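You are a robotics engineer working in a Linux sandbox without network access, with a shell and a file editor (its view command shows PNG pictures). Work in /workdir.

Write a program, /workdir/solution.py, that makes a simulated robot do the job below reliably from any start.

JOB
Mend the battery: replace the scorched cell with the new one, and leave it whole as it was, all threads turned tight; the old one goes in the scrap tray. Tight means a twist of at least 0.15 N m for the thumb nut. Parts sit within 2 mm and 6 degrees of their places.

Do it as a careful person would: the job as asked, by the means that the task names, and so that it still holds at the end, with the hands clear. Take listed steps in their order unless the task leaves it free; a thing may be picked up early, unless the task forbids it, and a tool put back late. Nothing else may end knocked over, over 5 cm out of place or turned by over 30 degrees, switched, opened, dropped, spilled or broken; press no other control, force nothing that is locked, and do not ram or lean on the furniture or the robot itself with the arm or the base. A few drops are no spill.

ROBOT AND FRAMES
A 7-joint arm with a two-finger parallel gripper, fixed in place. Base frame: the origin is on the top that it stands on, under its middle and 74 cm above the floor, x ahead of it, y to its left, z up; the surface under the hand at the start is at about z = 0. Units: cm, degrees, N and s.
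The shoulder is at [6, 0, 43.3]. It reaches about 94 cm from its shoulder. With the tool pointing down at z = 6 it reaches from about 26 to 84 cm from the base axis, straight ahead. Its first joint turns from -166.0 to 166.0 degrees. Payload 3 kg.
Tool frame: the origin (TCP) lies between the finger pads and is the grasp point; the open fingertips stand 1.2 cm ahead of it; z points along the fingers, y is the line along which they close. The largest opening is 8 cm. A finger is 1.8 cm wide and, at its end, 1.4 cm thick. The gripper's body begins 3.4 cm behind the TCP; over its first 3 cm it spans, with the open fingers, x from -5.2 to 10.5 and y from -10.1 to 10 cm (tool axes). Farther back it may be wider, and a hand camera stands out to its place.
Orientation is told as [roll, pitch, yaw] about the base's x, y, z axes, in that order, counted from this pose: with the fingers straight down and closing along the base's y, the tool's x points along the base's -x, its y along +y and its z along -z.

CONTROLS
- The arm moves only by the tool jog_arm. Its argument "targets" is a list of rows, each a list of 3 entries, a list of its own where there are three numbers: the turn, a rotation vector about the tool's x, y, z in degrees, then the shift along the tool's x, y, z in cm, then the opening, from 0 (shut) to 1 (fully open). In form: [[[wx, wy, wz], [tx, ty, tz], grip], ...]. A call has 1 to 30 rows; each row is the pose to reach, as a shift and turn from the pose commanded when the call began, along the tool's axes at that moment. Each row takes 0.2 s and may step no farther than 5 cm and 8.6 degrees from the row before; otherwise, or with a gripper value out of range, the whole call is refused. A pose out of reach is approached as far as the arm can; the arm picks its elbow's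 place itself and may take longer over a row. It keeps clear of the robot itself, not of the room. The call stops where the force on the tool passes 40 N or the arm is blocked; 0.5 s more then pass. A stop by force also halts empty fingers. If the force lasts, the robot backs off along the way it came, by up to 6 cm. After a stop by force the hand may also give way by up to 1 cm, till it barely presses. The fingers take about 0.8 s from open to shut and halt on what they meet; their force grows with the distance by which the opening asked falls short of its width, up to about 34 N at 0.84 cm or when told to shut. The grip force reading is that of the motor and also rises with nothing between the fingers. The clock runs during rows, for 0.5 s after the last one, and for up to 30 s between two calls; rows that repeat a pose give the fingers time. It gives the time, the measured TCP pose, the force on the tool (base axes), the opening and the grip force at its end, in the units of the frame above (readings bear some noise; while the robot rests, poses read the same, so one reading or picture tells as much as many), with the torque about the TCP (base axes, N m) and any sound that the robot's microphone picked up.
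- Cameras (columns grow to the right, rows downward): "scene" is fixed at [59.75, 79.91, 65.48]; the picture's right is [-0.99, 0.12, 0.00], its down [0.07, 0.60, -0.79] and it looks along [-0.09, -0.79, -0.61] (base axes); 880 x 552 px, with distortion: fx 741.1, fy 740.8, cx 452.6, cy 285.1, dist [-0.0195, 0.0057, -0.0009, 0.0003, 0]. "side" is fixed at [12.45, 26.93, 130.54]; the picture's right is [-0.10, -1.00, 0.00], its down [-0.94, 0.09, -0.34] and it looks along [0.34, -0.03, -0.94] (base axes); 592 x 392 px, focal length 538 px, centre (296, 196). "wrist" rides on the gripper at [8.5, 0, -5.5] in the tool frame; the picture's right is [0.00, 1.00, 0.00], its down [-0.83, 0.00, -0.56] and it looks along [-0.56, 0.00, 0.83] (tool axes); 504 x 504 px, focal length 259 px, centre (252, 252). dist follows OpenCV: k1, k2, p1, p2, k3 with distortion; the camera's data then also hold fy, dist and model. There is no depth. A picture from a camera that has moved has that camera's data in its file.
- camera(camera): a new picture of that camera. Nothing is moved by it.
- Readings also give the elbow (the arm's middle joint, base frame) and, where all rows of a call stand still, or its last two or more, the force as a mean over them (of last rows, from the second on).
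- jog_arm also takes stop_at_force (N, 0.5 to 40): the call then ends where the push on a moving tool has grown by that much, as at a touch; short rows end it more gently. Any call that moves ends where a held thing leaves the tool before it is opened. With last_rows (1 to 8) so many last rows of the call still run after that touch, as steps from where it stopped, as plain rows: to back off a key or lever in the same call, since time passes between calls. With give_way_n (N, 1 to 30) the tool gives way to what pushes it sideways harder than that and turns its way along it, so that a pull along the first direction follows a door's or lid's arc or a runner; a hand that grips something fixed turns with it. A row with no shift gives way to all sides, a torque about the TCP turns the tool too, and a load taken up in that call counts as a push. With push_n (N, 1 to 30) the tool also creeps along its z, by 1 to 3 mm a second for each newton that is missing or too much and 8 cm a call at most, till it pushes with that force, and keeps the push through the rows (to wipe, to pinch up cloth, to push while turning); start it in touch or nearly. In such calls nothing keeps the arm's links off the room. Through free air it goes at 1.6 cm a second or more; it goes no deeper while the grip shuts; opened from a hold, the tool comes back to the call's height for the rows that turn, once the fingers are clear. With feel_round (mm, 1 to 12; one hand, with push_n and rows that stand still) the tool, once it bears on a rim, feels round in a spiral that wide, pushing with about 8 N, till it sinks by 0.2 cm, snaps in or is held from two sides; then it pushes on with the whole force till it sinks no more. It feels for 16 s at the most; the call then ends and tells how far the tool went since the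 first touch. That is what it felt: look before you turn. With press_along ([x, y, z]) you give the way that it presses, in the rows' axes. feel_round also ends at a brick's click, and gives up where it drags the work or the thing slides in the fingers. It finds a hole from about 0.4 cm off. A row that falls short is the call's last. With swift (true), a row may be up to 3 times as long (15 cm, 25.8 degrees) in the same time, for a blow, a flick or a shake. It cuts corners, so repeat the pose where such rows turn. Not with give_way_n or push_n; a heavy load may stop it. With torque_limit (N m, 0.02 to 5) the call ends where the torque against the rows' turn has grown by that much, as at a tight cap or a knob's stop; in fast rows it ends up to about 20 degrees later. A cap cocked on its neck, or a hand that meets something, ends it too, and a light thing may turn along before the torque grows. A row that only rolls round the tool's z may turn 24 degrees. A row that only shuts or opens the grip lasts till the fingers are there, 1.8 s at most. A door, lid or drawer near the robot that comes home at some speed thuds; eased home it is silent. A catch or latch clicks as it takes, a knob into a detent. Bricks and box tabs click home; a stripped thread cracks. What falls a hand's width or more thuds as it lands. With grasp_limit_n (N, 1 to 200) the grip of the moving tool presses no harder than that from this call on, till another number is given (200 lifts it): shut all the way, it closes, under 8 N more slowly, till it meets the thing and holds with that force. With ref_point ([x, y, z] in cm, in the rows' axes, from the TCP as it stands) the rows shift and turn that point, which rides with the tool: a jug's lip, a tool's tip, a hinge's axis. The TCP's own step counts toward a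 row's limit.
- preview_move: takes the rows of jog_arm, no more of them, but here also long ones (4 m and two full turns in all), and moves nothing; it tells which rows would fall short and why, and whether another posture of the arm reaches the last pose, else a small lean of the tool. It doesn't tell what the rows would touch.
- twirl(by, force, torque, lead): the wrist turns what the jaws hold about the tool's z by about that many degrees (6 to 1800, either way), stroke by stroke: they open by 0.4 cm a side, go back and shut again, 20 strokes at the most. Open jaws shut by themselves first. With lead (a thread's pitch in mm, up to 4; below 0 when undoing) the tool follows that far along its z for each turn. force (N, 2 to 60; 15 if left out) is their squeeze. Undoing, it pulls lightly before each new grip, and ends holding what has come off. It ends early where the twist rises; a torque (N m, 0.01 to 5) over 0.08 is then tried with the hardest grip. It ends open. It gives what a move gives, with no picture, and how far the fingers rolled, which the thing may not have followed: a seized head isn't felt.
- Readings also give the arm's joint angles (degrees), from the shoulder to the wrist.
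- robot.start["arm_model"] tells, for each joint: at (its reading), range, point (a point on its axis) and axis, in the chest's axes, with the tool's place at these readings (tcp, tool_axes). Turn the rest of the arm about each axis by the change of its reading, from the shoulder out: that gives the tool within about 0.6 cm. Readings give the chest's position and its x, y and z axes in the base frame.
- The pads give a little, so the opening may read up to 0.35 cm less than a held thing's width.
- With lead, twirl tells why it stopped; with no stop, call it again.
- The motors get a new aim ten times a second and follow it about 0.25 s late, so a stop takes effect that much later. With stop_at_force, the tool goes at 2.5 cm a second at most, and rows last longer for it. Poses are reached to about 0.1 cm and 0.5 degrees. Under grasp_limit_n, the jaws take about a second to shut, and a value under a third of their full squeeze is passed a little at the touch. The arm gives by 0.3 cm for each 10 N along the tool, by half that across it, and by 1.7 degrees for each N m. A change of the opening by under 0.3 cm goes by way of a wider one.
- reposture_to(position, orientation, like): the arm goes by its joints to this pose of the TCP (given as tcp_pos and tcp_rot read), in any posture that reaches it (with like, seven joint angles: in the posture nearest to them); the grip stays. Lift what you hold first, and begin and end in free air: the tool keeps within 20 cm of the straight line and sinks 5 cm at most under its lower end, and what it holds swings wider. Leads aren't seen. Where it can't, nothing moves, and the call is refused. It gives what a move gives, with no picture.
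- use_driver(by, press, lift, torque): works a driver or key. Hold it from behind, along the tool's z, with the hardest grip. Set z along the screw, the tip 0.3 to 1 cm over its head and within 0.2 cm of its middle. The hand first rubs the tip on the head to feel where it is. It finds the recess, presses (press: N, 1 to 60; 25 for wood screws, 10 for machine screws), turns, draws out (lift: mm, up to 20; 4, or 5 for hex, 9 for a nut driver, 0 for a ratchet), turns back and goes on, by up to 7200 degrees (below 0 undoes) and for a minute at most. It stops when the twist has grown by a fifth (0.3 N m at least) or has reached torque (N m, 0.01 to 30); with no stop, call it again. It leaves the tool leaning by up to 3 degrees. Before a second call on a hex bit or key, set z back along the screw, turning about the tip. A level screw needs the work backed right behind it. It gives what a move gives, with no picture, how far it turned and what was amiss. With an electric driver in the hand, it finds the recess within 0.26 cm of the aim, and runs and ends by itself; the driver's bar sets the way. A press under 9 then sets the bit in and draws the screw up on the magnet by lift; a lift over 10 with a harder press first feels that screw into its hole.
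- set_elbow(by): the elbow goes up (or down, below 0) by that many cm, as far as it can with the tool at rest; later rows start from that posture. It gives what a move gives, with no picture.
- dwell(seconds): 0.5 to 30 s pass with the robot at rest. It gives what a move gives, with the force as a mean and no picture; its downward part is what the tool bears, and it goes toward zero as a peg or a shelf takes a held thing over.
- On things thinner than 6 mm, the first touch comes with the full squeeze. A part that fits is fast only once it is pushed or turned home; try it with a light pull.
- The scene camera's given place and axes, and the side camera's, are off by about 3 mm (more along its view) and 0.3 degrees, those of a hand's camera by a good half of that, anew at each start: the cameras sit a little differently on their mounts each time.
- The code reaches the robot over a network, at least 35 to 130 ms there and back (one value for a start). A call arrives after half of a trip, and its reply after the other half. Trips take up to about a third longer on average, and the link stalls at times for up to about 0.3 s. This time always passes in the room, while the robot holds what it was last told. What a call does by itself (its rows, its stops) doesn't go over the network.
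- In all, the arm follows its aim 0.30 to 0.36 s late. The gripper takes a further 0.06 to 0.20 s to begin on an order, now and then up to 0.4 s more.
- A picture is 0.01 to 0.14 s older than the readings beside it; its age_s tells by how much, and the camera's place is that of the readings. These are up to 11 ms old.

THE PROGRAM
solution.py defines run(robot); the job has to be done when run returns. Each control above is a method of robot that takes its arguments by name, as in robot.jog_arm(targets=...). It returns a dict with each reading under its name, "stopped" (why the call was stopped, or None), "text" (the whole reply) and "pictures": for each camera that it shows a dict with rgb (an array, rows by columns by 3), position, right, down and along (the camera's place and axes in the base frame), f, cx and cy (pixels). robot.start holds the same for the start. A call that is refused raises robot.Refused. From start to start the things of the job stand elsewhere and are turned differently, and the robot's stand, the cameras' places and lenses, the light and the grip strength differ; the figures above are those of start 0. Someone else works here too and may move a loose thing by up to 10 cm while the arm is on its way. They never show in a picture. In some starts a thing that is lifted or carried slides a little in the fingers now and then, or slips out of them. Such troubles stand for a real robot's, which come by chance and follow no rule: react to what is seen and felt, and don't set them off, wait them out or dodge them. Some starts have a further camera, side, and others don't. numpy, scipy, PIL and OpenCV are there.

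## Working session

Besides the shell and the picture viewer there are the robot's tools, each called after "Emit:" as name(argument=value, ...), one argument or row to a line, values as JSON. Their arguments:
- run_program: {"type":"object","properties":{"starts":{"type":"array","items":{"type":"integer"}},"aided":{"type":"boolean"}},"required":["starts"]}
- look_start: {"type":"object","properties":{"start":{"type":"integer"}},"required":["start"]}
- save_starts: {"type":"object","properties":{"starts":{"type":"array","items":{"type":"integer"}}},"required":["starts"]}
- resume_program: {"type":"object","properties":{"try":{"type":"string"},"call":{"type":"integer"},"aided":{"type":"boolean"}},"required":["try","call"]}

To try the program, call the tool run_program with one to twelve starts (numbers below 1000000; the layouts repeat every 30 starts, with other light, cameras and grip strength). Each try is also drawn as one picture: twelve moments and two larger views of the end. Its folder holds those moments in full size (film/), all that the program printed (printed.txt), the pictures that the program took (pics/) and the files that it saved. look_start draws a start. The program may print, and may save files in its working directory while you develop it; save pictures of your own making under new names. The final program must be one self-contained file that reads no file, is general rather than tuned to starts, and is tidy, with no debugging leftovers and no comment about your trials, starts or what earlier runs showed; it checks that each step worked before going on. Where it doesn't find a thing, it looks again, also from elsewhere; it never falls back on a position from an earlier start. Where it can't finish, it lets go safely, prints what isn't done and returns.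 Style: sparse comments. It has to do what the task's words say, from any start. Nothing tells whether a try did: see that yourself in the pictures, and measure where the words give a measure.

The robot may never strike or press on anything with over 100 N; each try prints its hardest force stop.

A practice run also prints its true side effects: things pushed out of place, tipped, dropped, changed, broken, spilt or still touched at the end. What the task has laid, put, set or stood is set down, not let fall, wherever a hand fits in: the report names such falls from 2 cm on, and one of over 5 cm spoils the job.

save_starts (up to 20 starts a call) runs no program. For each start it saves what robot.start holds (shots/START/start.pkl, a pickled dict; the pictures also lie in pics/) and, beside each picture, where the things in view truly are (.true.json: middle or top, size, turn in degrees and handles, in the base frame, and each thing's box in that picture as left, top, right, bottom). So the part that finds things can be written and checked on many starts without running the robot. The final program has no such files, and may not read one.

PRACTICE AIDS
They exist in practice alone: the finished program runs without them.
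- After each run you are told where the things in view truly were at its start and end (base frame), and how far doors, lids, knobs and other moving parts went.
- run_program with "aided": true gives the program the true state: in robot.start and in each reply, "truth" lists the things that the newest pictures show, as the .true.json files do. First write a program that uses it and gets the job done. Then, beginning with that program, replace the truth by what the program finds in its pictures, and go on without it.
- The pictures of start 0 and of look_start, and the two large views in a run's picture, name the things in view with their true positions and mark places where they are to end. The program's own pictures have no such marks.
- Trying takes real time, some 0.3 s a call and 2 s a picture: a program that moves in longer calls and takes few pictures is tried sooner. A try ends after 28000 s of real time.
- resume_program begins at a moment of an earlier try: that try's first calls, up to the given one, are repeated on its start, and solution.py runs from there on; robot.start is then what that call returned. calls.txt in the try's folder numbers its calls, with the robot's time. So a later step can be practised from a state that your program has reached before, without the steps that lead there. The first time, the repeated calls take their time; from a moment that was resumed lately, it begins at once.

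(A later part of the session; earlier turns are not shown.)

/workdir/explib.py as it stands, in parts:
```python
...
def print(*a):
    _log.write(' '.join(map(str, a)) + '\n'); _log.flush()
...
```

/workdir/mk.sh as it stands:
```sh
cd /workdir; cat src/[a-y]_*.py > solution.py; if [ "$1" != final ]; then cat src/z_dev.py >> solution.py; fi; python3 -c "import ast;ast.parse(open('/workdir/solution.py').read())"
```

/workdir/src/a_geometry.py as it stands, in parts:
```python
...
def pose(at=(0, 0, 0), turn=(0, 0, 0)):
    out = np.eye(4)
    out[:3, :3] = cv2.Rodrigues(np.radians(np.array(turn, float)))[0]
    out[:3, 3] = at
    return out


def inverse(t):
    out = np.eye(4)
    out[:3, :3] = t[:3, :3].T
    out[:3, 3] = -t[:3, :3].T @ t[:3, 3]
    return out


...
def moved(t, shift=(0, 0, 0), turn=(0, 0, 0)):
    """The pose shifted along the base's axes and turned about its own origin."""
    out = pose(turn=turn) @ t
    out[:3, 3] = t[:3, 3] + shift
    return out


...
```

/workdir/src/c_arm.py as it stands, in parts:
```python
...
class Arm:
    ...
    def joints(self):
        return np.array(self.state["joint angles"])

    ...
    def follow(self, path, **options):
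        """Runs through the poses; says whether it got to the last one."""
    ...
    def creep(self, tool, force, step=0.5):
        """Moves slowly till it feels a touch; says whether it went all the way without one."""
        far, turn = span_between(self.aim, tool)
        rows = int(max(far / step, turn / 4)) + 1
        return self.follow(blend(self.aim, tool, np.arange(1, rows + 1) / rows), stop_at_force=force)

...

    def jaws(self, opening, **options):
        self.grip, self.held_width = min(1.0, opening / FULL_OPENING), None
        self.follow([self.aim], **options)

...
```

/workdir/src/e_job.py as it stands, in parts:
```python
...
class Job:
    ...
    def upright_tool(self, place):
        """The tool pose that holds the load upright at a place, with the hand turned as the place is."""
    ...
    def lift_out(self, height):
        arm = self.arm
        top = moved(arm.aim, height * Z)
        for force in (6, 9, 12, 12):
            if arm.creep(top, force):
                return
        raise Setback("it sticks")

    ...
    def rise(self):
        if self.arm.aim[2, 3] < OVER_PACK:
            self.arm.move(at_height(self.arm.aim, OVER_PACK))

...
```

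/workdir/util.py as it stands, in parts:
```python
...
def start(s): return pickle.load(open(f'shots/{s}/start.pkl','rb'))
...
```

```bash
cd /workdir && cat src/e_job.py src/z_dev.py
```

```text
# ---------------------------------------------------------------- handling

Grasp = namedtuple("Grasp", "cost tool width opening")

# Where to grip, in the part's frame: cost, place of the TCP, width between the pads.
GRIPS = {
    "nut": [(0, (0, 0, 0.72), 2.25)],
    "new cell": [(0, (0, 0, 2.95), 1.82)],
    "old cell": [(0, (0, 0, 2.95), 1.82)],
    "plate": [(0, (0, 0, 1.42), 1.6)],
    "cover": [(abs(x) * 3, (x, 0, 2.3), 3.8) for x in (0, -1.5, 1.5, -3, 3)],
}
# How far above its seat a part is when it first meets the pack, and when it meets its studs or well.
ENTRY = {"nut": (0.9, 0.9), "new cell": (6.5, 2.0), "plate": (2.9, 2.9), "cover": (7.4, 1.15)}


class Job:
    def __init__(self, robot):
        self.arm = Arm(robot)
        self.bench = Bench(self.arm)
        self.bias = np.eye(4)

    # -- planning

    def grasps(self, thing):
        """Tool poses that could grip the thing as it lies, the plainest first."""
        out = []
        for cost, at, width in GRIPS[thing.kind]:
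            if thing.kind in ROUND:
                spins = self.bench.yaw - bearing(thing.pose[:3, 0]) + np.arange(0, 360, 15)
            else:
                spins = (0, 180)
            for spin, pitch in itertools.product(spins, (0, -10, 10, -20, 20, -30, 30, -40, 40)):
                tool = thing.pose @ pose(at, spin * Z) @ pose(turn=pitch * Y) @ DOWN
                yaw, lean = yaw_and_lean(tool)
                if abs(yaw - middle_yaw(tool[:3, 3])) < YAW_RANGE:
                    out.append(Grasp(cost + norm(lean) + abs(yaw - self.bench.yaw) / 20, tool, width, width + 1.3))
        return sorted(out, key=lambda grasp: grasp.cost)

    def can_lower(self, tool, opening, target, margin=0.4):
        return (abs(yaw_and_lean(tool)[0] - middle_yaw(tool[:3, 3])) < YAW_RANGE
                and all(21.5 < wrist_reach(at_height(tool, z)) < 70.5 for z in (tool[2, 3], 12, 19))
                and all(self.bench.hand_fits(moved(tool, z * Z), opening, target, margin) for z in (0, 2, 4, 6))
                and self.arm.posture(tool) is not None)

    def choose_grasp(self, thing):
        for margin in (0.7, 0.3):
            for grasp in self.grasps(thing):
                if self.can_lower(grasp.tool, grasp.opening, thing, margin if thing in self.bench.loose else 0.2):
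                    return grasp
        raise Failure(f"there is no way to grip the {thing.kind}")

    def free_places(self, thing):
        """Upright poses on the bare board, the handiest first."""
        bench, out = self.bench, []
        for x, y in itertools.product(np.arange(-28, 29, 2.0), np.arange(-13.5, 14, 1.5)):
            at = bench.spot(x, y, 0)
            reach = norm((at - SHOULDER)[:2])
            cost = (norm((at - thing.at)[:2]) + 3 * max(0, 44 - reach, reach - 68) + 1.5 * max(0, abs(y) - 10)
                    + 3 * (y * bench.front < 0) + 1.5 * max(0, 13 - norm((at - bench.new_cell.at)[:2])))
            if 35 < reach < 75 and (abs(x) > 11 or abs(y) > 6):
                out += [(cost + abs(turn) / 30, x, y, turn) for turn in (0, 90, -90)]
        for room in (2.5, 1.2):
            for _, x, y, turn in sorted(out):
                yield bench.frame @ pose((x, y, 0), turn * Z), room

    def upright_tool(self, place):
        """The tool pose that holds the load upright at a place, with the hand turned as the place is."""
        bench = self.bench
        tool = place @ inverse(bench.in_hand)
        turn = bearing(place[:3, 0]) - yaw_and_lean(tool)[0]
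        if bench.held.kind not in ROUND:
            turn = 180 * round(turn / 180)
        return place @ pose(turn=turn * Z) @ inverse(bench.in_hand)

    def parking(self):
        bench, thing = self.bench, self.bench.held
        for place, room in self.free_places(thing):
            load = thing.posed(resting(thing.posed(place)))
            if bench.on_board(load.corners(), 1.0).all() and bench.gap(load) > room:
                tool = self.upright_tool(load.pose)
                if self.can_lower(tool, self.arm.opening + 1.5, thing, room * 0.6):
                    return tool
        raise Failure(f"there is no free place for the {thing.kind}")

    # -- picking and placing

    def pick(self, thing):
        """Looks at the thing again, grips it and notes how it sits in the hand."""
        arm, bench = self.arm, self.bench
        grasp = self.reach_for(thing)
        arm.jaws(0)
        if not -0.4 < arm.opening - grasp.width < 0.15:
            raise Setback("the fingers did not close on it")
        self.take(thing, thing.pose)

    def reach_for(self, thing):
        arm, bench = self.arm, self.bench
        for _ in range(4):
            for missing in list(bench.lost):
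                bench.search(missing)
            grasp = self.choose_grasp(thing)
            bench.travel(at_height(grasp.tool, OVER_PACK))
            if not bench.recheck([bench.look(), bench.look("scene")]):
                break
        else:
            raise Setback("things are not where they were")
        relative = inverse(thing.pose) @ grasp.tool
        arm.jaws(grasp.opening)
        arm.move(moved(grasp.tool, 3.5 * Z))
        picture = bench.look()
        place, quality = refine(thing, [picture], bench.others(thing), FLAT, spans=(12, 7, 4, 2.5, 2))
        if thing.kind in ROUND:
            place = moved(thing.pose, place[:3, 3] - thing.at)
        if thing not in bench.loose and (thing.kind in ROUND or norm(place[:3, 3] - thing.at) > 0.25):
            place = thing.pose
        elif quality < 0.45 or bench.evidence(thing, [picture]).share(place) < 0.55:
            raise Setback("it is not where it was")
        thing.pose, tool = place, place @ relative
        arm.move(moved(tool, 2.8 * Z))
        if not arm.creep(moved(tool, 0.1 * Z), 4) and arm.tool[2, 3] > tool[2, 3] + 0.3:
            raise Setback("the hand met something on its way down")
        arm.settle(tool)
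        return grasp

    def take(self, thing, place):
        arm, bench = self.arm, self.bench
        arm.grip, arm.held_width = 0.0, arm.opening
        bench.held, bench.in_hand = thing, inverse(arm.tool) @ place
        self.bias = np.eye(4)
        if thing.kind in ROUND:
            # One view judges a small round part's distance poorly, so only changes from this view on count.
            bench.in_hand[1, 3] = 0
            known = bench.in_hand
            self.check_load()
            if norm(known[:3, 3] - bench.in_hand[:3, 3]) < 0.3:
                self.bias, bench.in_hand = known @ inverse(bench.in_hand), known

    def check_load(self):
        """Measures how the held thing sits between the pads by now."""
        bench, tool = self.bench, self.arm.tool
        thing = bench.held
        thing.pose = tool @ inverse(self.bias) @ bench.in_hand
        picture, others = bench.look(), bench.others(thing)
        spread = (0.3, 0.04, 0.3, 0.5, 6, 0.7)
        place, quality = refine(thing, [picture], others, spread, tool[:3, :3])
        x, y, z = tool[:3, :3].T
        _, slid = bench.evidence(thing, [picture]).climb(thing.pose, [(0.4 * x, 0 * Z), (0.4 * z, 0 * Z), (0 * Z, 5 * y)])
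        slid, better = refine(thing.posed(slid), [picture], others, spread, tool[:3, :3], (16, 10, 7, 4, 2.5, 2))
        if better > quality + 0.04:
            place, quality = slid, better
        bench.in_hand = self.bias @ inverse(tool) @ place
        thing.pose = tool @ bench.in_hand
        return picture

    def lift_out(self, height):
        arm = self.arm
        top = moved(arm.aim, height * Z)
        for force in (6, 9, 12, 12):
            if arm.creep(top, force):
                return
        raise Setback("it sticks")

    def set_down(self, planner):
        """Carries the load to the tool pose that the planner gives, feels for the ground and lets go."""
        arm, bench = self.arm, self.bench
        tool = planner()
        for _ in range(4):
            bench.travel(at_height(tool, max(tool[2, 3] + 5, 13)))
            before = tool
            bench.recheck([self.check_load(), bench.look("scene")])
            tool = planner()
            if max(span_between(before, tool)) < 6:
                break
        bench.travel(at_height(tool, arm.aim[2, 3]))
        arm.move(moved(tool, 2.0 * Z))
        if arm.creep(moved(tool, 0.5 * Z), 3):
            arm.creep(moved(tool, -1.0 * Z), 2.5, 0.12)
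        if arm.tool[2, 3] > tool[2, 3] + 1.6:
            raise Setback("something is in the way")
        self.let_go()

    def let_go(self):
        arm, bench = self.arm, self.bench
        self.check_load()
        bench.held = None
        arm.jaws(arm.opening + 1.3)
        arm.creep(moved(arm.aim, 2.5 * Z), 6)
        self.rise()

    def rise(self):
        if self.arm.aim[2, 3] < OVER_PACK:
            self.arm.move(at_height(self.arm.aim, OVER_PACK))

    def park(self):
        bench, thing = self.bench, self.bench.held
        self.set_down(self.parking)
        thing.pose = resting(thing.posed(moved(thing.pose, turn=swing(thing.pose[:3, 2], Z))))
        if thing not in bench.loose:
            bench.loose.append(thing)

    # -- taking apart

    def unscrew(self, nut):
        arm = self.arm
        self.reach_for(nut)
        for _ in range(7):
            if "come off" in (arm.call("twirl", by=-1800, force=30, lead=-THREAD_MM)["stopped"] or ""):
                break
        else:
            raise Failure("a thumb nut does not come off")
        self.take(nut, at_height(nut.pose, arm.tool[2, 3] - 0.72))
        self.lift_out(1.5)

    def remove(self, thing):
        if thing.kind == "nut":
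            self.unscrew(thing)
        else:
            self.pick(thing)
            self.lift_out(ENTRY[thing.kind][0] + 1.2)
        self.park()

    def remove_cover(self):
        bench = self.bench
        self.plate = Thing("plate", bench.frame @ pose(SEAT["plate"] * Z))
        self.cells = [Thing("cell", bench.frame @ pose((i * WELL_PITCH, 0, SEAT["cell"]))) for i in range(-2, 3)]
        self.pick(bench.cover)
        self.lift_out(ENTRY["cover"][0] + 1.2)
        bench.things += [self.plate] + self.cells
        self.park()

    def find_scorched(self):
        bench = self.bench
        picture = bench.look_from(bench.spot(0, 0, OVER_PACK), bench.yaw - 90 * bench.front)
        green = [sample(picture.mask("green"), picture.project(apply(cell.pose, [
            (x, 0.8 * bench.front, z) for x in (-0.3, 0, 0.3) for z in np.arange(0, 2.9, 0.2)]))[None]).mean()
            for cell in self.cells]
        order = np.argsort(green)
        if green[order[1]] - green[order[0]] < 0.25:
            raise Failure("no cell looks scorched")
        self.old_cell = self.cells[order[0]]
        self.old_cell.kind, self.old_cell.solids = "old cell", SHAPES["old cell"]
        self.well = (order[0] - 2) * WELL_PITCH

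    def tray_place(self):
        """A tool pose that lays the old cell in the tray, or stands it there if the hand has no room to lean."""
        bench, cell = self.bench, self.bench.held
        floor = bench.tray.bottom() + TRAY_FLOOR - BOARD_TOP
        turns = (0, 180, 30, -30, 150, -150, 60, -60, 120, -120, 90, -90)
        for lean, turn, shift in itertools.product((60, 52, 0), turns, (0, -2.5, 2.5)):
            if lean and (shift or abs(np.cos(np.radians(turn))) < 0.8):
                continue
            centre = bench.tray.pose @ pose(shift * X, turn * Z)
            tool = centre @ pose(-0.4 * X * bool(lean), -lean * Y) @ inverse(centre) @ self.upright_tool(centre)
            for side in (1, -1):
                tool = centre @ pose(0.4 * side * X * bool(lean), side * lean * Y) @ inverse(centre) @ self.upright_tool(centre)
                tool = moved(tool, (floor - cell.posed(tool @ bench.in_hand).bottom()) * Z)
                if self.can_lower(tool, 3.2, cell, 0.5):
                    return tool
        raise Failure("the hand cannot get at the scrap tray")

    def scrap(self):
        self.find_scorched()
        self.pick(self.old_cell)
        self.lift_out(7.7)
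        self.set_down(self.tray_place)

    # -- putting together

    def find_studs(self):
        bench = self.bench
        pictures = [bench.look_from(bench.spot(x, 0, OVER_PACK), bench.yaw) for x in (0, 9)]
        place, quality = refine(bench.holder.posed(bench.frame), pictures, bench.others(bench.holder),
                                (0.06, 0.06, 0.001, 0.001, 0.001, 0.4), spans=(4, 2.5, 2))
        if quality > 0.5:
            bench.holder.pose = place

    def seat(self, kind, x=0.0):
        return self.bench.holder.pose @ pose((x, 0, SEAT[kind]))

    def insert(self, seat, slack=0.0):
        """Lowers the held part onto its seat, to within `slack` above it."""
        arm, bench = self.arm, self.bench
        thing = bench.held
        clear, entry = ENTRY[thing.kind]
        tip = (0, 0, {"new cell": -3.25, "cover": 3.25}.get(thing.kind, 0))

        def tool_at(height, offset=(0, 0)):
            place = seat @ pose((*offset, height))
            return self.upright_tool(place) if thing.kind in ROUND else place @ inverse(bench.in_hand)

        bench.travel(tool_at(clear + 2.0))
        self.check_load()
        arm.settle(tool_at(clear + 0.6), apply(bench.in_hand, tip))
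        if clear > entry and not arm.creep(tool_at(entry + 0.6), 3):
            raise Setback("it does not go in")
        for offset in ((0, 0), (0, 0), (0.14, 0), (-0.14, 0), (0, 0.12), (0, -0.12), (0.28, 0), (-0.28, 0)):
            self.check_load()
            arm.settle(tool_at(entry + 0.35, offset), apply(bench.in_hand, tip))
            for height, force, step in ((entry - 0.5, 4, 0.1), (0.4, 6, 0.3), (-0.5, 5, 0.12)):
                target = tool_at(height, offset)
                if target[2, 3] < arm.aim[2, 3] and not arm.creep(target, force, step):
                    if arm.tool[2, 3] - tool_at(0)[2, 3] < slack + 0.15 or not arm.creep(target, force + 2, step):
                        break
            if arm.tool[2, 3] - tool_at(0)[2, 3] < slack + 0.3:
                self.check_load()
                if thing.at[2] - seat[2, 3] < slack + 0.25 and angle(thing.pose[:3, 2], Z) < 4:
                    return
            arm.creep(at_height(arm.aim, tool_at(entry + 0.6)[2, 3]), 10)
        raise Setback("it does not go in")

    def refit(self, thing, x=0.0):
        self.find_studs()
        self.pick(thing)
        self.arm.move(moved(self.arm.aim, 1.5 * Z))
        self.insert(self.seat(thing.kind, x), 0.45 * (thing.kind == "nut"))
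        self.bench.loose.remove(thing)
        if thing.kind == "nut":
            self.tighten()
        else:
            self.let_go()
        thing.pose = self.seat(thing.kind, x)

    def tighten(self):
        arm = self.arm
        self.bench.held = arm.held_width = None
        for _ in range(6):
            if arm.call("twirl", by=1800, force=30, lead=THREAD_MM, torque=TIGHTEN_NM)["stopped"]:
                break
        arm.jaws(3.6)
        self.rise()

    def mend(self):
        bench = self.bench
        bench.survey()
        for nut in bench.nuts:
            self.remove(nut)
        self.remove_cover()
        self.remove(self.plate)
        self.scrap()
        self.refit(bench.new_cell, self.well)
        self.refit(self.plate)
        self.refit(bench.cover)
        for nut, x in zip(bench.nuts, (-STUD_X, STUD_X)):
            self.refit(nut, x)
        bench.look_from(bench.spot(0, 0, 24), bench.yaw)


THREAD_MM, TIGHTEN_NM = 0.8, 0.24


def run(robot):
    job = Job(robot)
    try:
        job.mend()
    except (Failure, Setback) as why:
        print("not done:", why)
        job.arm.held_width = None
        job.bench.look(); job.rise(); job.bench.look(); job.bench.look_on(); robot.dwell(seconds=5); job.bench.look_on()


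# ---- development harness
import json as _json, sys as _sys, traceback as _tb, os as _os, time as _time
_L = open(_os.environ.get('DEVLOG', 'log.txt'), 'w')
np.set_printoptions(precision=2, suppress=True, linewidth=200)
def log(*a):
    _L.write(' '.join(map(str, a)) + '\n'); _L.flush()
class _Proxy:
    def __init__(s, robot):
        s.r = robot; s.start = robot.start; s.Refused = robot.Refused; s.n = 0; s.seen = {}
        s.J = open(_os.environ.get('DEVJ', 'replies.txt'), 'w'); s.save('start', {}, robot.start)
    def save(s, name, k, o):
        d = {a: b for a, b in o.items() if a != 'pictures'}
        d['pics'] = {c: [np.array(p['position']).tolist(), p['age_s'], int(np.asarray(p['rgb'], np.int64).sum())] for c, p in o.get('pictures', {}).items()}
        s.J.write(_json.dumps([name, k, d], default=lambda v: np.asarray(v).tolist()) + '\n'); s.J.flush()
    def __getattr__(s, name):
        def f(**k):
            o = getattr(s.r, name)(**k); s.n += 1; s.save(name, k, o)
            st = '/'.join([fr.name for fr in _tb.extract_stack()[:-1] if fr.name not in ('run', '<module>', '_run_code', '_run_module_as_main', 'mend', 'call', 'follow', 'picture', 'g', '<lambda>', '<listcomp>', 'persist')])
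            if name == 'camera': log(s.n, st, k['camera'])
            elif 'tcp_pos' in o:
                extra = [l[:110] for l in o['text'].split('\n') if not l.startswith(('time', 'tcp_', 'contact_f', 'wrist_t', 'opening', 'gripper_f', 'joint', 'elbow', 'chest', 'mean f', 'stops so'))]
                log(s.n, st, name[:5], 't', o['time'], o['tcp_pos'], o['tcp_rot'], 'op', o['opening'], 'Fz', o['contact_force'][2], 'j5', o['joint angles'][4:6], '|'.join(extra).replace('the force on the tool changed by as much as was asked; the commanded pose now lies on the row', 'TOUCH'))
            else: log(s.n, st, name, o['text'].replace('\n', '|'))
            if 'truth' in o and name == 'camera':
                t = o['truth']; t = t['things'] if isinstance(t, dict) else t
                for q in t:
                    if 'centre' not in q or q['name'] in ('leaflet', 'grey work board'): continue
                    v = np.r_[q['centre'], q['tilt']/10]; old = s.seen.setdefault(q['name'], [])
                    if not any(abs(v - w).max() < .15 for w in old[-{'battery cell': 9, 'thumb nut': 30}.get(q['name'], 1):]):
                        old.append(v); log('   TRUTH', q['name'], q['centre'], 'yaw', q['yaw'], 'tilt', q['tilt'])
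            return o
        return f
def _after(cls, name, show):
    old = getattr(cls, name)
    def g(self, *a, **k):
        t = _time.process_time(); r = old(self, *a, **k); m = show(self, r, *a)
        if m is not None: log('   #', name, m, 'cpu %.1f' % (_time.process_time() - t))
        return r
    setattr(cls, name, g)
def _d(t): return f"{t.kind} {t.at} yaw {bearing(t.pose[:3, 0]):.1f} up {t.pose[:3, 2]}"
_refine = refine
def refine(thing, *a, **k):
    p, q = _refine(thing, *a, **k); log('   . refine', _d(thing.posed(p)), 'd', p[:3, 3] - thing.at, 'q %.2f' % q); return p, q
_after(Bench, 'survey', lambda s, r: '; '.join(_d(t) for t in s.things) + str({c: (e[:3, 3], turn_of(e)) for c, e in s.errors.items()}))
_after(Bench, 'recheck', lambda s, r, *a: ('CHANGED ' + '; '.join(_d(t) for t in s.loose) + ' lost ' + str([t.kind for t in s.lost])) if r else None)
_after(Bench, 'search', lambda s, r, t: 'FOUND ' + _d(t))
_after(Job, 'check_load', lambda s, r, *a: f"{_d(s.bench.held)} in hand {s.bench.in_hand[:3, 3]} {swing(-Z, s.bench.in_hand[:3, 2])}")
def _init(self, *a):
    Exception.__init__(self, *a); log('   !!', type(self).__name__, *a)
Setback.__init__ = Failure.__init__ = _init
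_run = run
def run(robot):
    _run(_Proxy(robot)); log('END cpu', _time.process_time())
```

```bash
cd /workdir && ls runs runs/* | head -120; cat lg.sh; cat util.py
```

```text
runs:
003_start1
004_start1
005_start1
006_start1
007_start1
008_start1
009_start1
010_start10
010_start15
010_start20
010_start22
010_start27
010_start4

runs/003_start1:
calls.txt
film
film.png
pics
printed.txt
solution.py

runs/004_start1:
calls.txt
film
film.png
log.txt
pics
printed.txt
solution.py

runs/005_start1:
calls.txt
film
film.png
log.txt
pics
printed.txt
solution.py

runs/006_start1:
calls.txt
film
film.png
log.txt
pics
printed.txt
solution.py

runs/007_start1:
calls.txt
film
film.png
log.txt
pics
printed.txt
solution.py

runs/008_start1:
calls.txt
film
film.png
log.txt
pics
printed.txt
solution.py

runs/009_start1:
calls.txt
film
film.png
log.txt
pics
printed.txt
solution.py

runs/010_start10:
calls.txt
film
film.png
log.txt
pics
printed.txt
solution.py

runs/010_start15:
calls.txt
film
film.png
log.txt
pics
printed.txt
solution.py

runs/010_start20:
calls.txt
film
film.png
log.txt
pics
printed.txt
solution.py

runs/010_start22:
calls.txt
film
film.png
log.txt
pics
printed.txt
solution.py

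runs/010_start27:
calls.txt
film
film.png
log.txt
pics
printed.txt
sed -E 's/\|joint angles: [^]]*\]//; s/\|stops so far[^|]*//; s/; the commanded pose.*//; s/the force on the tool//; s/wrist_torque/T/; s/tcp_//g; s/contact_force/F/; s/gripper_force/gf/; s/ \[\]$//; s/time: [0-9.]*\|//; s/jog_arm \{.targets.: [0-9]*//; s/,//g' $1 | tr -d "'" | grep -v "camera {" | grep -v "TRUTH $"
import json,glob,pickle,numpy as np,cv2
from PIL import Image
def truth(s):
    T={}
    for f in glob.glob(f'shots/{s}/pics/*.true.json'):
        for t in json.load(open(f))['things']:
            if 'centre' in t: T[(t['name'],tuple(t['centre']))]=t
    o={}
    for k,t in T.items(): o.setdefault(k[0],[]).append(t)
    return o
def start(s): return pickle.load(open(f'shots/{s}/start.pkl','rb'))
def proj(c,P):
    P=np.asarray(P,float)-c['position'];z=P@np.asarray(c['along']);x=P@np.asarray(c['right'])/z;y=P@np.asarray(c['down'])/z
    if c.get('dist') is not None:
        k1,k2,p1,p2,k3=c['dist'];r=x*x+y*y;g=1+r*(k1+r*(k2+r*k3))
        x,y=x*g+2*p1*x*y+p2*(r+2*x*x),y*g+p1*(r+2*y*y)+2*p2*x*y
    return np.stack([c['f']*x+c['cx'],c.get('fy',c['f'])*y+c['cy']],-1)
def loadpic(p):
    c=json.load(open(p.replace('.png','.json')))
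    for k in('position','right','down','along'):c[k]=np.array(c[k],float)
    c['rgb']=np.array(Image.open(p).convert('RGB'));return c
def sheet(ims,n,path):
    ims=list(ims)
    while len(ims)%n: ims.append(np.zeros_like(ims[0]))
    Image.fromarray(np.vstack([np.hstack(ims[i:i+n]) for i in range(0,len(ims),n)])).save(path)
```

```bash
cd /workdir && grep -h -i -A3 "twirl" runs/*/log.txt runs/*/*/log.txt 2>/dev/null | cut -c1-600 | head -60; python3 -c "
import pickle
s=pickle.load(open('shots/1/start.pkl','rb'));print(s['arm_model']['range'])"; nproc
```

```text
1 twirl {'by': -1800, 'force': 15, 'lead': -0.7} time: 173.8|tcp_pos: [44.66, 10.1, 12.06]|tcp_rot: [0.3, -0.8, -102.7]|contact_force: [0.8, -0.4, -0.3]|mean force: [0.1, -0.12, 0.1]|wrist_torque: [0.03, -0.02, 0.01]|opening: 3.45|gripper_force: 0.1|joint angles: [-37.4, 29.8, 39.8, 147.1, -66.1, 21.3, -194.4]|fingers rolled: -720.0|strokes: 5 []
2 camera {'camera': 'wrist'} taken ['wrist']
   TRUTH ('new cell', [53.0, 30.5, 4.7], [1.8, 1.8, 6.5], -14.0, 0, [1.4, 7.9]) ('pack cover', [49.1, 14.5, 7.0], [14.8, 3.8, 6.5], -135.0, 0, [3.8, 10.3]) ('thumb nut', [53.5, 18.9, 11.0], [2.3, 2.3, 1.4], -135.0, 0, [10.3, 11.7]) ('thumb nut', [44.7, 10.1, 11.4], [2.3, 2.3, 1.4], -118.0, 0, [10.7, 12.1]) ('pack scrap', None, [11.4, 7.9], -135.0, None, None) ('cell holder', [49.1, 14.5, 6.3], [14.8, 3.8, 9.8], -135.0, 0, [1.4, 11.2]) ('grey work board', [49.1, 14.5, 1.4], [66.0, 33.0, 2.8], -135.0, 0, [0.0, 2.8]) ('scrap tray', [37.5, -4.2, 2.7], [12.0, 8.5, 2.6], -135.0, 0, [1.4, 4.0]) ('lea
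3 twirl {'by': -1800, 'force': 15, 'lead': -0.7} time: 206.0|tcp_pos: [44.71, 10.09, 12.66]|tcp_rot: [0.2, -0.6, -102.6]|contact_force: [0.2, 0.2, -0.3]|wrist_torque: [0.0, -0.02, -0.01]|opening: 2.15|gripper_force: 13.0|joint angles: [-39.1, 29.1, 41.6, 147.6, -64.6, 21.7, -195.9]|fingers rolled: -360.0|strokes: 3|stopped: it has come off its thread and is still held []
4 camera {'camera': 'wrist'} taken ['wrist']
   TRUTH ('thumb nut', [53.4, 18.9, 11.0], [2.3, 2.3, 1.4], -135.0, 0, [10.3, 11.7]) ('thumb nut', [44.7, 10.1, 12.0], [2.3, 2.3, 1.4], -118.0, 0, [11.3, 12.7])
5 jog_arm {'targets': 1, 'stop_at_force': 6} time: 207.6|tcp_pos: [44.69, 10.03, 14.68]|tcp_rot: [0.2, -0.1, -102.6]|contact_force: [-0.2, 0.3, -0.5]|wrist_torque: [0.0, 0.03, -0.04]|opening: 2.1|gripper_force: 41.8|joint angles: [-43.8, 25.6, 47.0, 149.8, -58.3, 22.0, -200.9] []
--
15 twirl {'by': -1800, 'force': 30, 'lead': -0.8} time: 296.8|tcp_pos: [53.44, 18.93, 12.03]|tcp_rot: [0.3, -0.1, -106.1]|contact_force: [-0.2, 0.4, -0.7]|mean force: [0.33, -0.06, 0.01]|wrist_torque: [-0.02, -0.02, 0.03]|opening: 3.48|gripper_force: 0.1|joint angles: [-28.3, 42.7, 44.2, 128.0, -59.9, 33.4, -191.5]|stops so far: 1, the hardest at 40 N|fingers rolled: -930.0|strokes: 6 []
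16 camera {'camera': 'wrist'} taken ['wrist']
   TRUTH ('thumb nut', [53.4, 18.9, 11.2], [2.3, 2.3, 1.4], 72.0, 0, [10.5, 11.9])
17 twirl {'by': -1800, 'force': 30, 'lead': -0.8} time: 361.1|tcp_pos: [53.41, 18.95, 12.2]|tcp_rot: [0.3, 0.2, -106.1]|contact_force: [0.1, -0.1, 0.3]|mean force: [0.16, -0.12, -0.04]|wrist_torque: [0.0, 0.01, -0.02]|opening: 3.47|gripper_force: 0.1|joint angles: [-28.5, 42.4, 44.2, 128.3, -59.6, 32.9, -191.7]|stops so far: 1, the hardest at 40 N|fingers rolled: -720.0|strokes: 5 []
18 camera {'camera': 'wrist'} taken ['wrist']
   TRUTH ('new cell', [52.9, 30.5, 4.7], [1.8, 1.8, 6.5], -14.0, 0, [1.4, 7.9]) ('thumb nut', [53.4, 18.9, 11.4], [2.3, 2.3, 1.4], 70.0, 0, [10.7, 12.1])
19 twirl {'by': -1800, 'force': 30, 'lead': -0.8} time: 407.5|tcp_pos: [53.41, 18.92, 12.85]|tcp_rot: [-0.4, 0.5, -106.2]|contact_force: [0.1, 0.5, -0.5]|wrist_torque: [0.0, -0.02, 0.01]|opening: 2.15|gripper_force: 26.1|joint angles: [-30.0, 42.1, 45.9, 128.6, -58.1, 33.7, -193.1]|stops so far: 1, the hardest at 40 N|fingers rolled: -540.0|strokes: 4|stopped: it has come off its thread and is still held []
20 camera {'camera': 'wrist'} taken ['wrist']
   TRUTH ('pack cover', [49.0, 14.5, 7.0], [14.8, 3.8, 6.5], -135.0, 0, [3.8, 10.3]) ('thumb nut', [53.4, 18.9, 12.0], [2.3, 2.3, 1.4], -112.0, 0, [11.3, 12.7])
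21 jog_arm {'targets': 1, 'stop_at_force': 6} time: 409.2|tcp_pos: [53.39, 18.94, 14.79]|tcp_rot: [-0.3, 0.1, -106.2]|contact_force: [-0.8, 0.3, -0.1]|wrist_torque: [0.0, 0.02, -0.01]|opening: 2.16|gripper_force: 42.4|joint angles: [-31.9, 39.7, 48.6, 129.6, -55.5, 35.3, -194.6]|stops so far: 1, the hardest at 40 N []
--
48 twirl {'by': 1800, 'force': 30, 'lead': 0.8, 'torque': 0.25} time: 669.1|tcp_pos: [44.71, 10.08, 11.86]|tcp_rot: [0.2, 0.5, -134.8]|contact_force: [-0.9, 1.1, -0.5]|mean force: [-0.01, -0.02, 0.01]|wrist_torque: [0.01, -0.01, -0.02]|opening: 3.44|gripper_force: 0.1|joint angles: [44.6, 23.8, -20.0, 149.8, 47.9, 10.6, 113.6]|stops so far: 2, the hardest at 40 N|fingers rolled: 1080.0|strokes: 7 []
49 camera {'camera': 'wrist'} taken ['wrist']
   TRUTH ('battery cell', [47.6, 12.9, 5.1], [1.8, 1.8, 6.5], -135.0, 180, [1.8, 8.3]) ('battery cell', [46.0, 11.4, 5.1], [1.8, 1.8, 6.5], -135.0, 0, [1.8, 8.3]) ('contact plate', [49.0, 14.4, 9.0], [13.6, 2.4, 1.3], -135.0, 0, [8.3, 9.6]) ('pack cover', [49.1, 14.5, 7.0], [14.8, 3.8, 6.5], -135.0, 0, [3.8, 10.3]) ('thumb nut', [44.7, 10.1, 11.2], [2.3, 2.3, 1.4], 120.0, 0, [10.5, 11.9])
STOPPED None ['stopped', 'text', 'time', 'tcp_pos', 'tcp_rot', 'contact_force', 'mean force', 'wrist_torque', 'opening', 'gripper_force', 'joint angles', 'elbow', 'chest position', 'chest axes', 'stops so far', 'fingers rolled', 'strokes', 'truth', 'pictures']
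50 twirl {'by': 1800, 'force': 30, 'lead': 0.8, 'torque': 0.25} time: 732.7|tcp_pos: [44.72, 10.06, 11.72]|tcp_rot: [0.5, 0.2, -135.6]|contact_force: [-0.3, -0.4, 0.2]|mean force: [-0.02, -0.12, 0.07]|wrist_torque: [-0.04, 0.03, 0.0]|opening: 3.44|gripper_force: 0.0|joint angles: [47.0, 24.6, -21.9, 149.4, 50.0, 11.2, 113.1]|stops so far: 2, the hardest at 40 N|fingers rolled: 900.0|strokes: 6 []
51 camera {'camera': 'wrist'} taken ['wrist']
   TRUTH ('battery cell', [52.2, 17.5, 5.1], [1.8, 1.8, 6.5], -135.0, 0, [1.8, 8.3]) ('battery cell', [46.1, 11.4, 5.1], [1.8, 1.8, 6.5], -135.0, 0, [1.8, 8.3]) ('contact plate', [49.1, 14.4, 9.0], [13.6, 2.4, 1.3], -135.0, 0, [8.3, 9.6]) ('thumb nut', [44.7, 10.1, 11.0], [2.3, 2.3, 1.4], -61.0, 0, [10.3, 11.7]) ('cell holder', [49.1, 14.4, 6.3], [14.8, 3.8, 9.8], -135.0, 0, [1.4, 11.2])
STOPPED None ['stopped', 'text', 'time', 'tcp_pos', 'tcp_rot', 'contact_force', 'mean force', 'wrist_torque', 'opening', 'gripper_force', 'joint angles', 'elbow', 'chest position', 'chest axes', 'stops so far', 'fingers rolled', 'strokes', 'truth', 'pictures']
52 twirl {'by': 1800, 'force': 30, 'lead': 0.8, 'torque': 0.25} time: 767.5|tcp_pos: [44.68, 10.08, 11.62]|tcp_rot: [0.0, -0.4, 5.7]|contact_force: [-0.5, 0.0, -0.5]|mean force: [0.05, 0.22, -0.02]|wrist_torque: [0.01, 0.0, -0.01]|opening: 3.44|gripper_force: 0.0|joint angles: [16.2, 21.4, -0.9, 153.2, 3.0, 5.0, 6.6]|stops so far: 2, the hardest at 40 N|fingers rolled: 204.0|strokes: 4|stopped: the twist at the wrist rose to the torque asked for []
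53 camera {'camera': 'wrist'} taken ['wrist']
   TRUTH ('battery cell', [47.6, 13.0, 5.1], [1.8, 1.8, 6.5], -135.0, 180, [1.8, 8.3]) ('thumb nut', [44.7, 10.1, 11.0], [2.3, 2.3, 1.4], 83.0, 0, [10.3, 11.7])
STOPPED the twist at the wrist rose to the torque asked for ['stopped', 'text', 'time', 'tcp_pos', 'tcp_rot', 'contact_force', 'mean force', 'wrist_torque', 'opening', 'gripper_force', 'joint angles', 'elbow', 'chest position', 'chest axes', 'stops so far', 'fingers rolled', 'strokes', 'truth', 'pictures']
[[-164.0, 164.0], [-99.0, 99.0], [-164.0, 164.0], [6.0, 174.0], [-164.0, 164.0], [-33.0, 179.0], [-209.0, 119.0]]
2
```

```bash
cd /workdir && python3 - <<'E'
import re
p='src/c_arm.py';s=open(p).read()
s=s.replace('''    def jaws(self, opening''','''    def unwind(self):
        """Rolls the hand back from the ends of the last joint's range."""
        off = self.joints[6] - self.model["range"][6].mean()
        roll = np.clip(off, -45, 45) - off
        rows = int(abs(roll) / 16) + 1
        self.follow([self.aim @ pose(turn=roll * (i + 1) / rows * Z) for i in range(rows)])

    def jaws(self, opening''')
open(p,'w').write(s)
p='src/e_job.py';s=open(p).read()
s=s.replace('''        self.lift_out(1.5)
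''','''        self.lift_out(1.5)
        arm.unwind()
''')
s=s.replace('''        arm.jaws(3.6)
        self.rise()
''','''        arm.jaws(3.6)
        arm.creep(moved(arm.aim, 3 * Z), 6)
        arm.unwind()
''')
s=s.replace('''            tool = centre @ pose(-0.4 * X * bool(lean), -lean * Y) @ inverse(centre) @ self.upright_tool(centre)
''','')
open(p,'w').write(s)
E
bash mk.sh
```

```text
(no output)
```

Emit:
run_program(
  starts=[1,2,3,5],
  aided=true,
)

```text
start 1: the program ran to its end; ended at 61 s after 45 calls; force stops 0; side effects: none; picture: runs/011_start1/film.png
truly, at the start (base frame, cm): new cell middle [53.0, 30.5, 4.7], turned -14.0 degrees; pack cover middle [49.1, 14.5, 7.0], turned -135.0 degrees; thumb nut middle [53.5, 18.9, 11.0], turned -135.0 degrees; thumb nut middle [44.8, 10.1, 11.0], turned -135.0 degrees; pack scrap top [37.5, -4.2, 1.8], turned -135.0 degrees; scrap tray middle [37.5, -4.2, 2.7], turned -135.0 degrees; leaflet middle [68.5, -6.1, 13.3], turned -135.0 degrees; cell holder middle [49.1, 14.5, 6.3], turned -135.0 degrees; grey work board middle [49.1, 14.5, 1.4], turned -135.0 degrees
truly, at the end (base frame, cm): new cell middle [53.0, 30.5, 4.7], turned -14.0 degrees; pack cover middle [49.1, 14.5, 7.0], turned -135.0 degrees; thumb nut middle [53.5, 18.9, 11.0], turned -135.0 degrees; thumb nut middle [44.8, 10.1, 11.0], turned -135.0 degrees; pack scrap top [37.5, -4.2, 1.8], turned -135.0 degrees; cell holder middle [49.1, 14.5, 6.3], turned -135.0 degrees; grey work board middle [49.1, 14.5, 1.4], turned -135.0 degrees; scrap tray middle [37.5, -4.2, 2.7], turned -135.0 degrees; leaflet middle [68.5, -6.1, 13.3], turned -135.0 degrees
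not done: the new cell was not found

start 2: the program ran to its end; ended at 63 s after 45 calls; force stops 0; side effects: none; picture: runs/011_start2/film.png
truly, at the start (base frame, cm): new cell middle [71.6, 32.6, 4.7], turned -15.0 degrees; pack cover middle [59.8, 18.0, 7.0], turned -135.0 degrees; thumb nut middle [64.1, 22.4, 11.0], turned -135.0 degrees; thumb nut middle [55.4, 13.6, 11.0], turned -135.0 degrees; pack scrap top [48.1, -0.7, 1.8], turned -135.0 degrees; scrap tray middle [48.1, -0.7, 2.7], turned -135.0 degrees; leaflet middle [78.6, -3.4, 13.3], turned -134.0 degrees
truly, at the end (base frame, cm): new cell middle [71.6, 32.6, 4.7], turned -15.0 degrees; pack cover middle [59.8, 18.0, 7.0], turned -135.0 degrees; thumb nut middle [64.1, 22.4, 11.0], turned -135.0 degrees; thumb nut middle [55.4, 13.6, 11.0], turned -135.0 degrees; pack scrap top [48.1, -0.7, 1.8], turned -135.0 degrees; cell holder middle [59.8, 18.0, 6.3], turned -135.0 degrees; scrap tray middle [48.1, -0.7, 2.7], turned -135.0 degrees; grey work board middle [59.8, 18.0, 1.4], turned -135.0 degrees; leaflet middle [78.6, -3.4, 13.3], turned -134.0 degrees
not done: the new cell was not found

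start 3: the program ran to its end; ended at 62 s after 46 calls; force stops 0; side effects: none; picture: runs/011_start3/film.png
truly, at the start (base frame, cm): new cell middle [65.3, 33.7, 4.7], turned 33.0 degrees; pack cover middle [59.8, 18.0, 7.0], turned -135.0 degrees; thumb nut middle [64.1, 22.4, 11.0], turned -135.0 degrees; thumb nut middle [55.4, 13.6, 11.0], turned -135.0 degrees; pack scrap top [47.7, 18.1, 1.8], turned -142.0 degrees; scrap tray middle [47.7, 18.1, 2.7], turned -142.0 degrees; cell holder middle [59.8, 18.0, 6.3], turned -135.0 degrees; grey work board middle [59.8, 18.0, 1.4], turned -135.0 degrees
truly, at the end (base frame, cm): new cell middle [65.3, 33.7, 4.7], turned 33.0 degrees; pack cover middle [59.8, 18.0, 7.0], turned -135.0 degrees; thumb nut middle [64.1, 22.4, 11.0], turned -135.0 degrees; thumb nut middle [55.4, 13.6, 11.0], turned -135.0 degrees; pack scrap top [47.7, 18.1, 1.8], turned -142.0 degrees; scrap tray middle [47.7, 18.1, 2.7], turned -142.0 degrees; cell holder middle [59.8, 18.0, 6.3], turned -135.0 degrees; grey work board middle [59.8, 18.0, 1.4], turned -135.0 degrees; leaflet middle [79.5, -1.7, 13.3], turned -135.0 degrees
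not done: the new cell was not found

start 5: the program ran to its end; ended at 274 s after 81 calls; force stops 0; side effects: none; picture: runs/011_start5/film.png
truly, at the start (base frame, cm): new cell middle [74.8, 39.8, 4.7], turned -11.0 degrees; pack cover middle [56.2, 21.6, 7.0], turned -135.0 degrees; thumb nut middle [60.6, 26.0, 11.0], turned -135.0 degrees; thumb nut middle [51.8, 17.2, 11.0], turned -135.0 degrees; pack scrap top [44.5, 2.8, 1.8], turned -135.0 degrees; cell holder middle [56.2, 21.6, 6.3], turned -135.0 degrees; grey work board middle [56.2, 21.6, 1.4], turned -135.0 degrees; scrap tray middle [44.5, 2.8, 2.7], turned -135.0 degrees; leaflet middle [76.0, 1.8, 13.3], turned -135.0 degrees
truly, at the end (base frame, cm): new cell middle [74.8, 39.8, 4.7], turned -11.0 degrees; pack cover middle [56.1, 21.6, 7.0], turned -135.0 degrees; thumb nut middle [60.5, 26.0, 11.0], turned -135.0 degrees; thumb nut middle [52.1, 9.1, 2.1], turned 38.0 degrees; pack scrap top [44.5, 2.8, 1.8], turned -135.0 degrees; cell holder middle [56.1, 21.6, 6.3], turned -135.0 degrees; grey work board middle [56.2, 21.6, 1.4], turned -135.0 degrees; leaflet middle [76.0, 1.8, 13.3], turned -135.0 degrees; scrap tray middle [44.5, 2.8, 2.7], turned -135.0 degrees
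not done: the tray was not found
```

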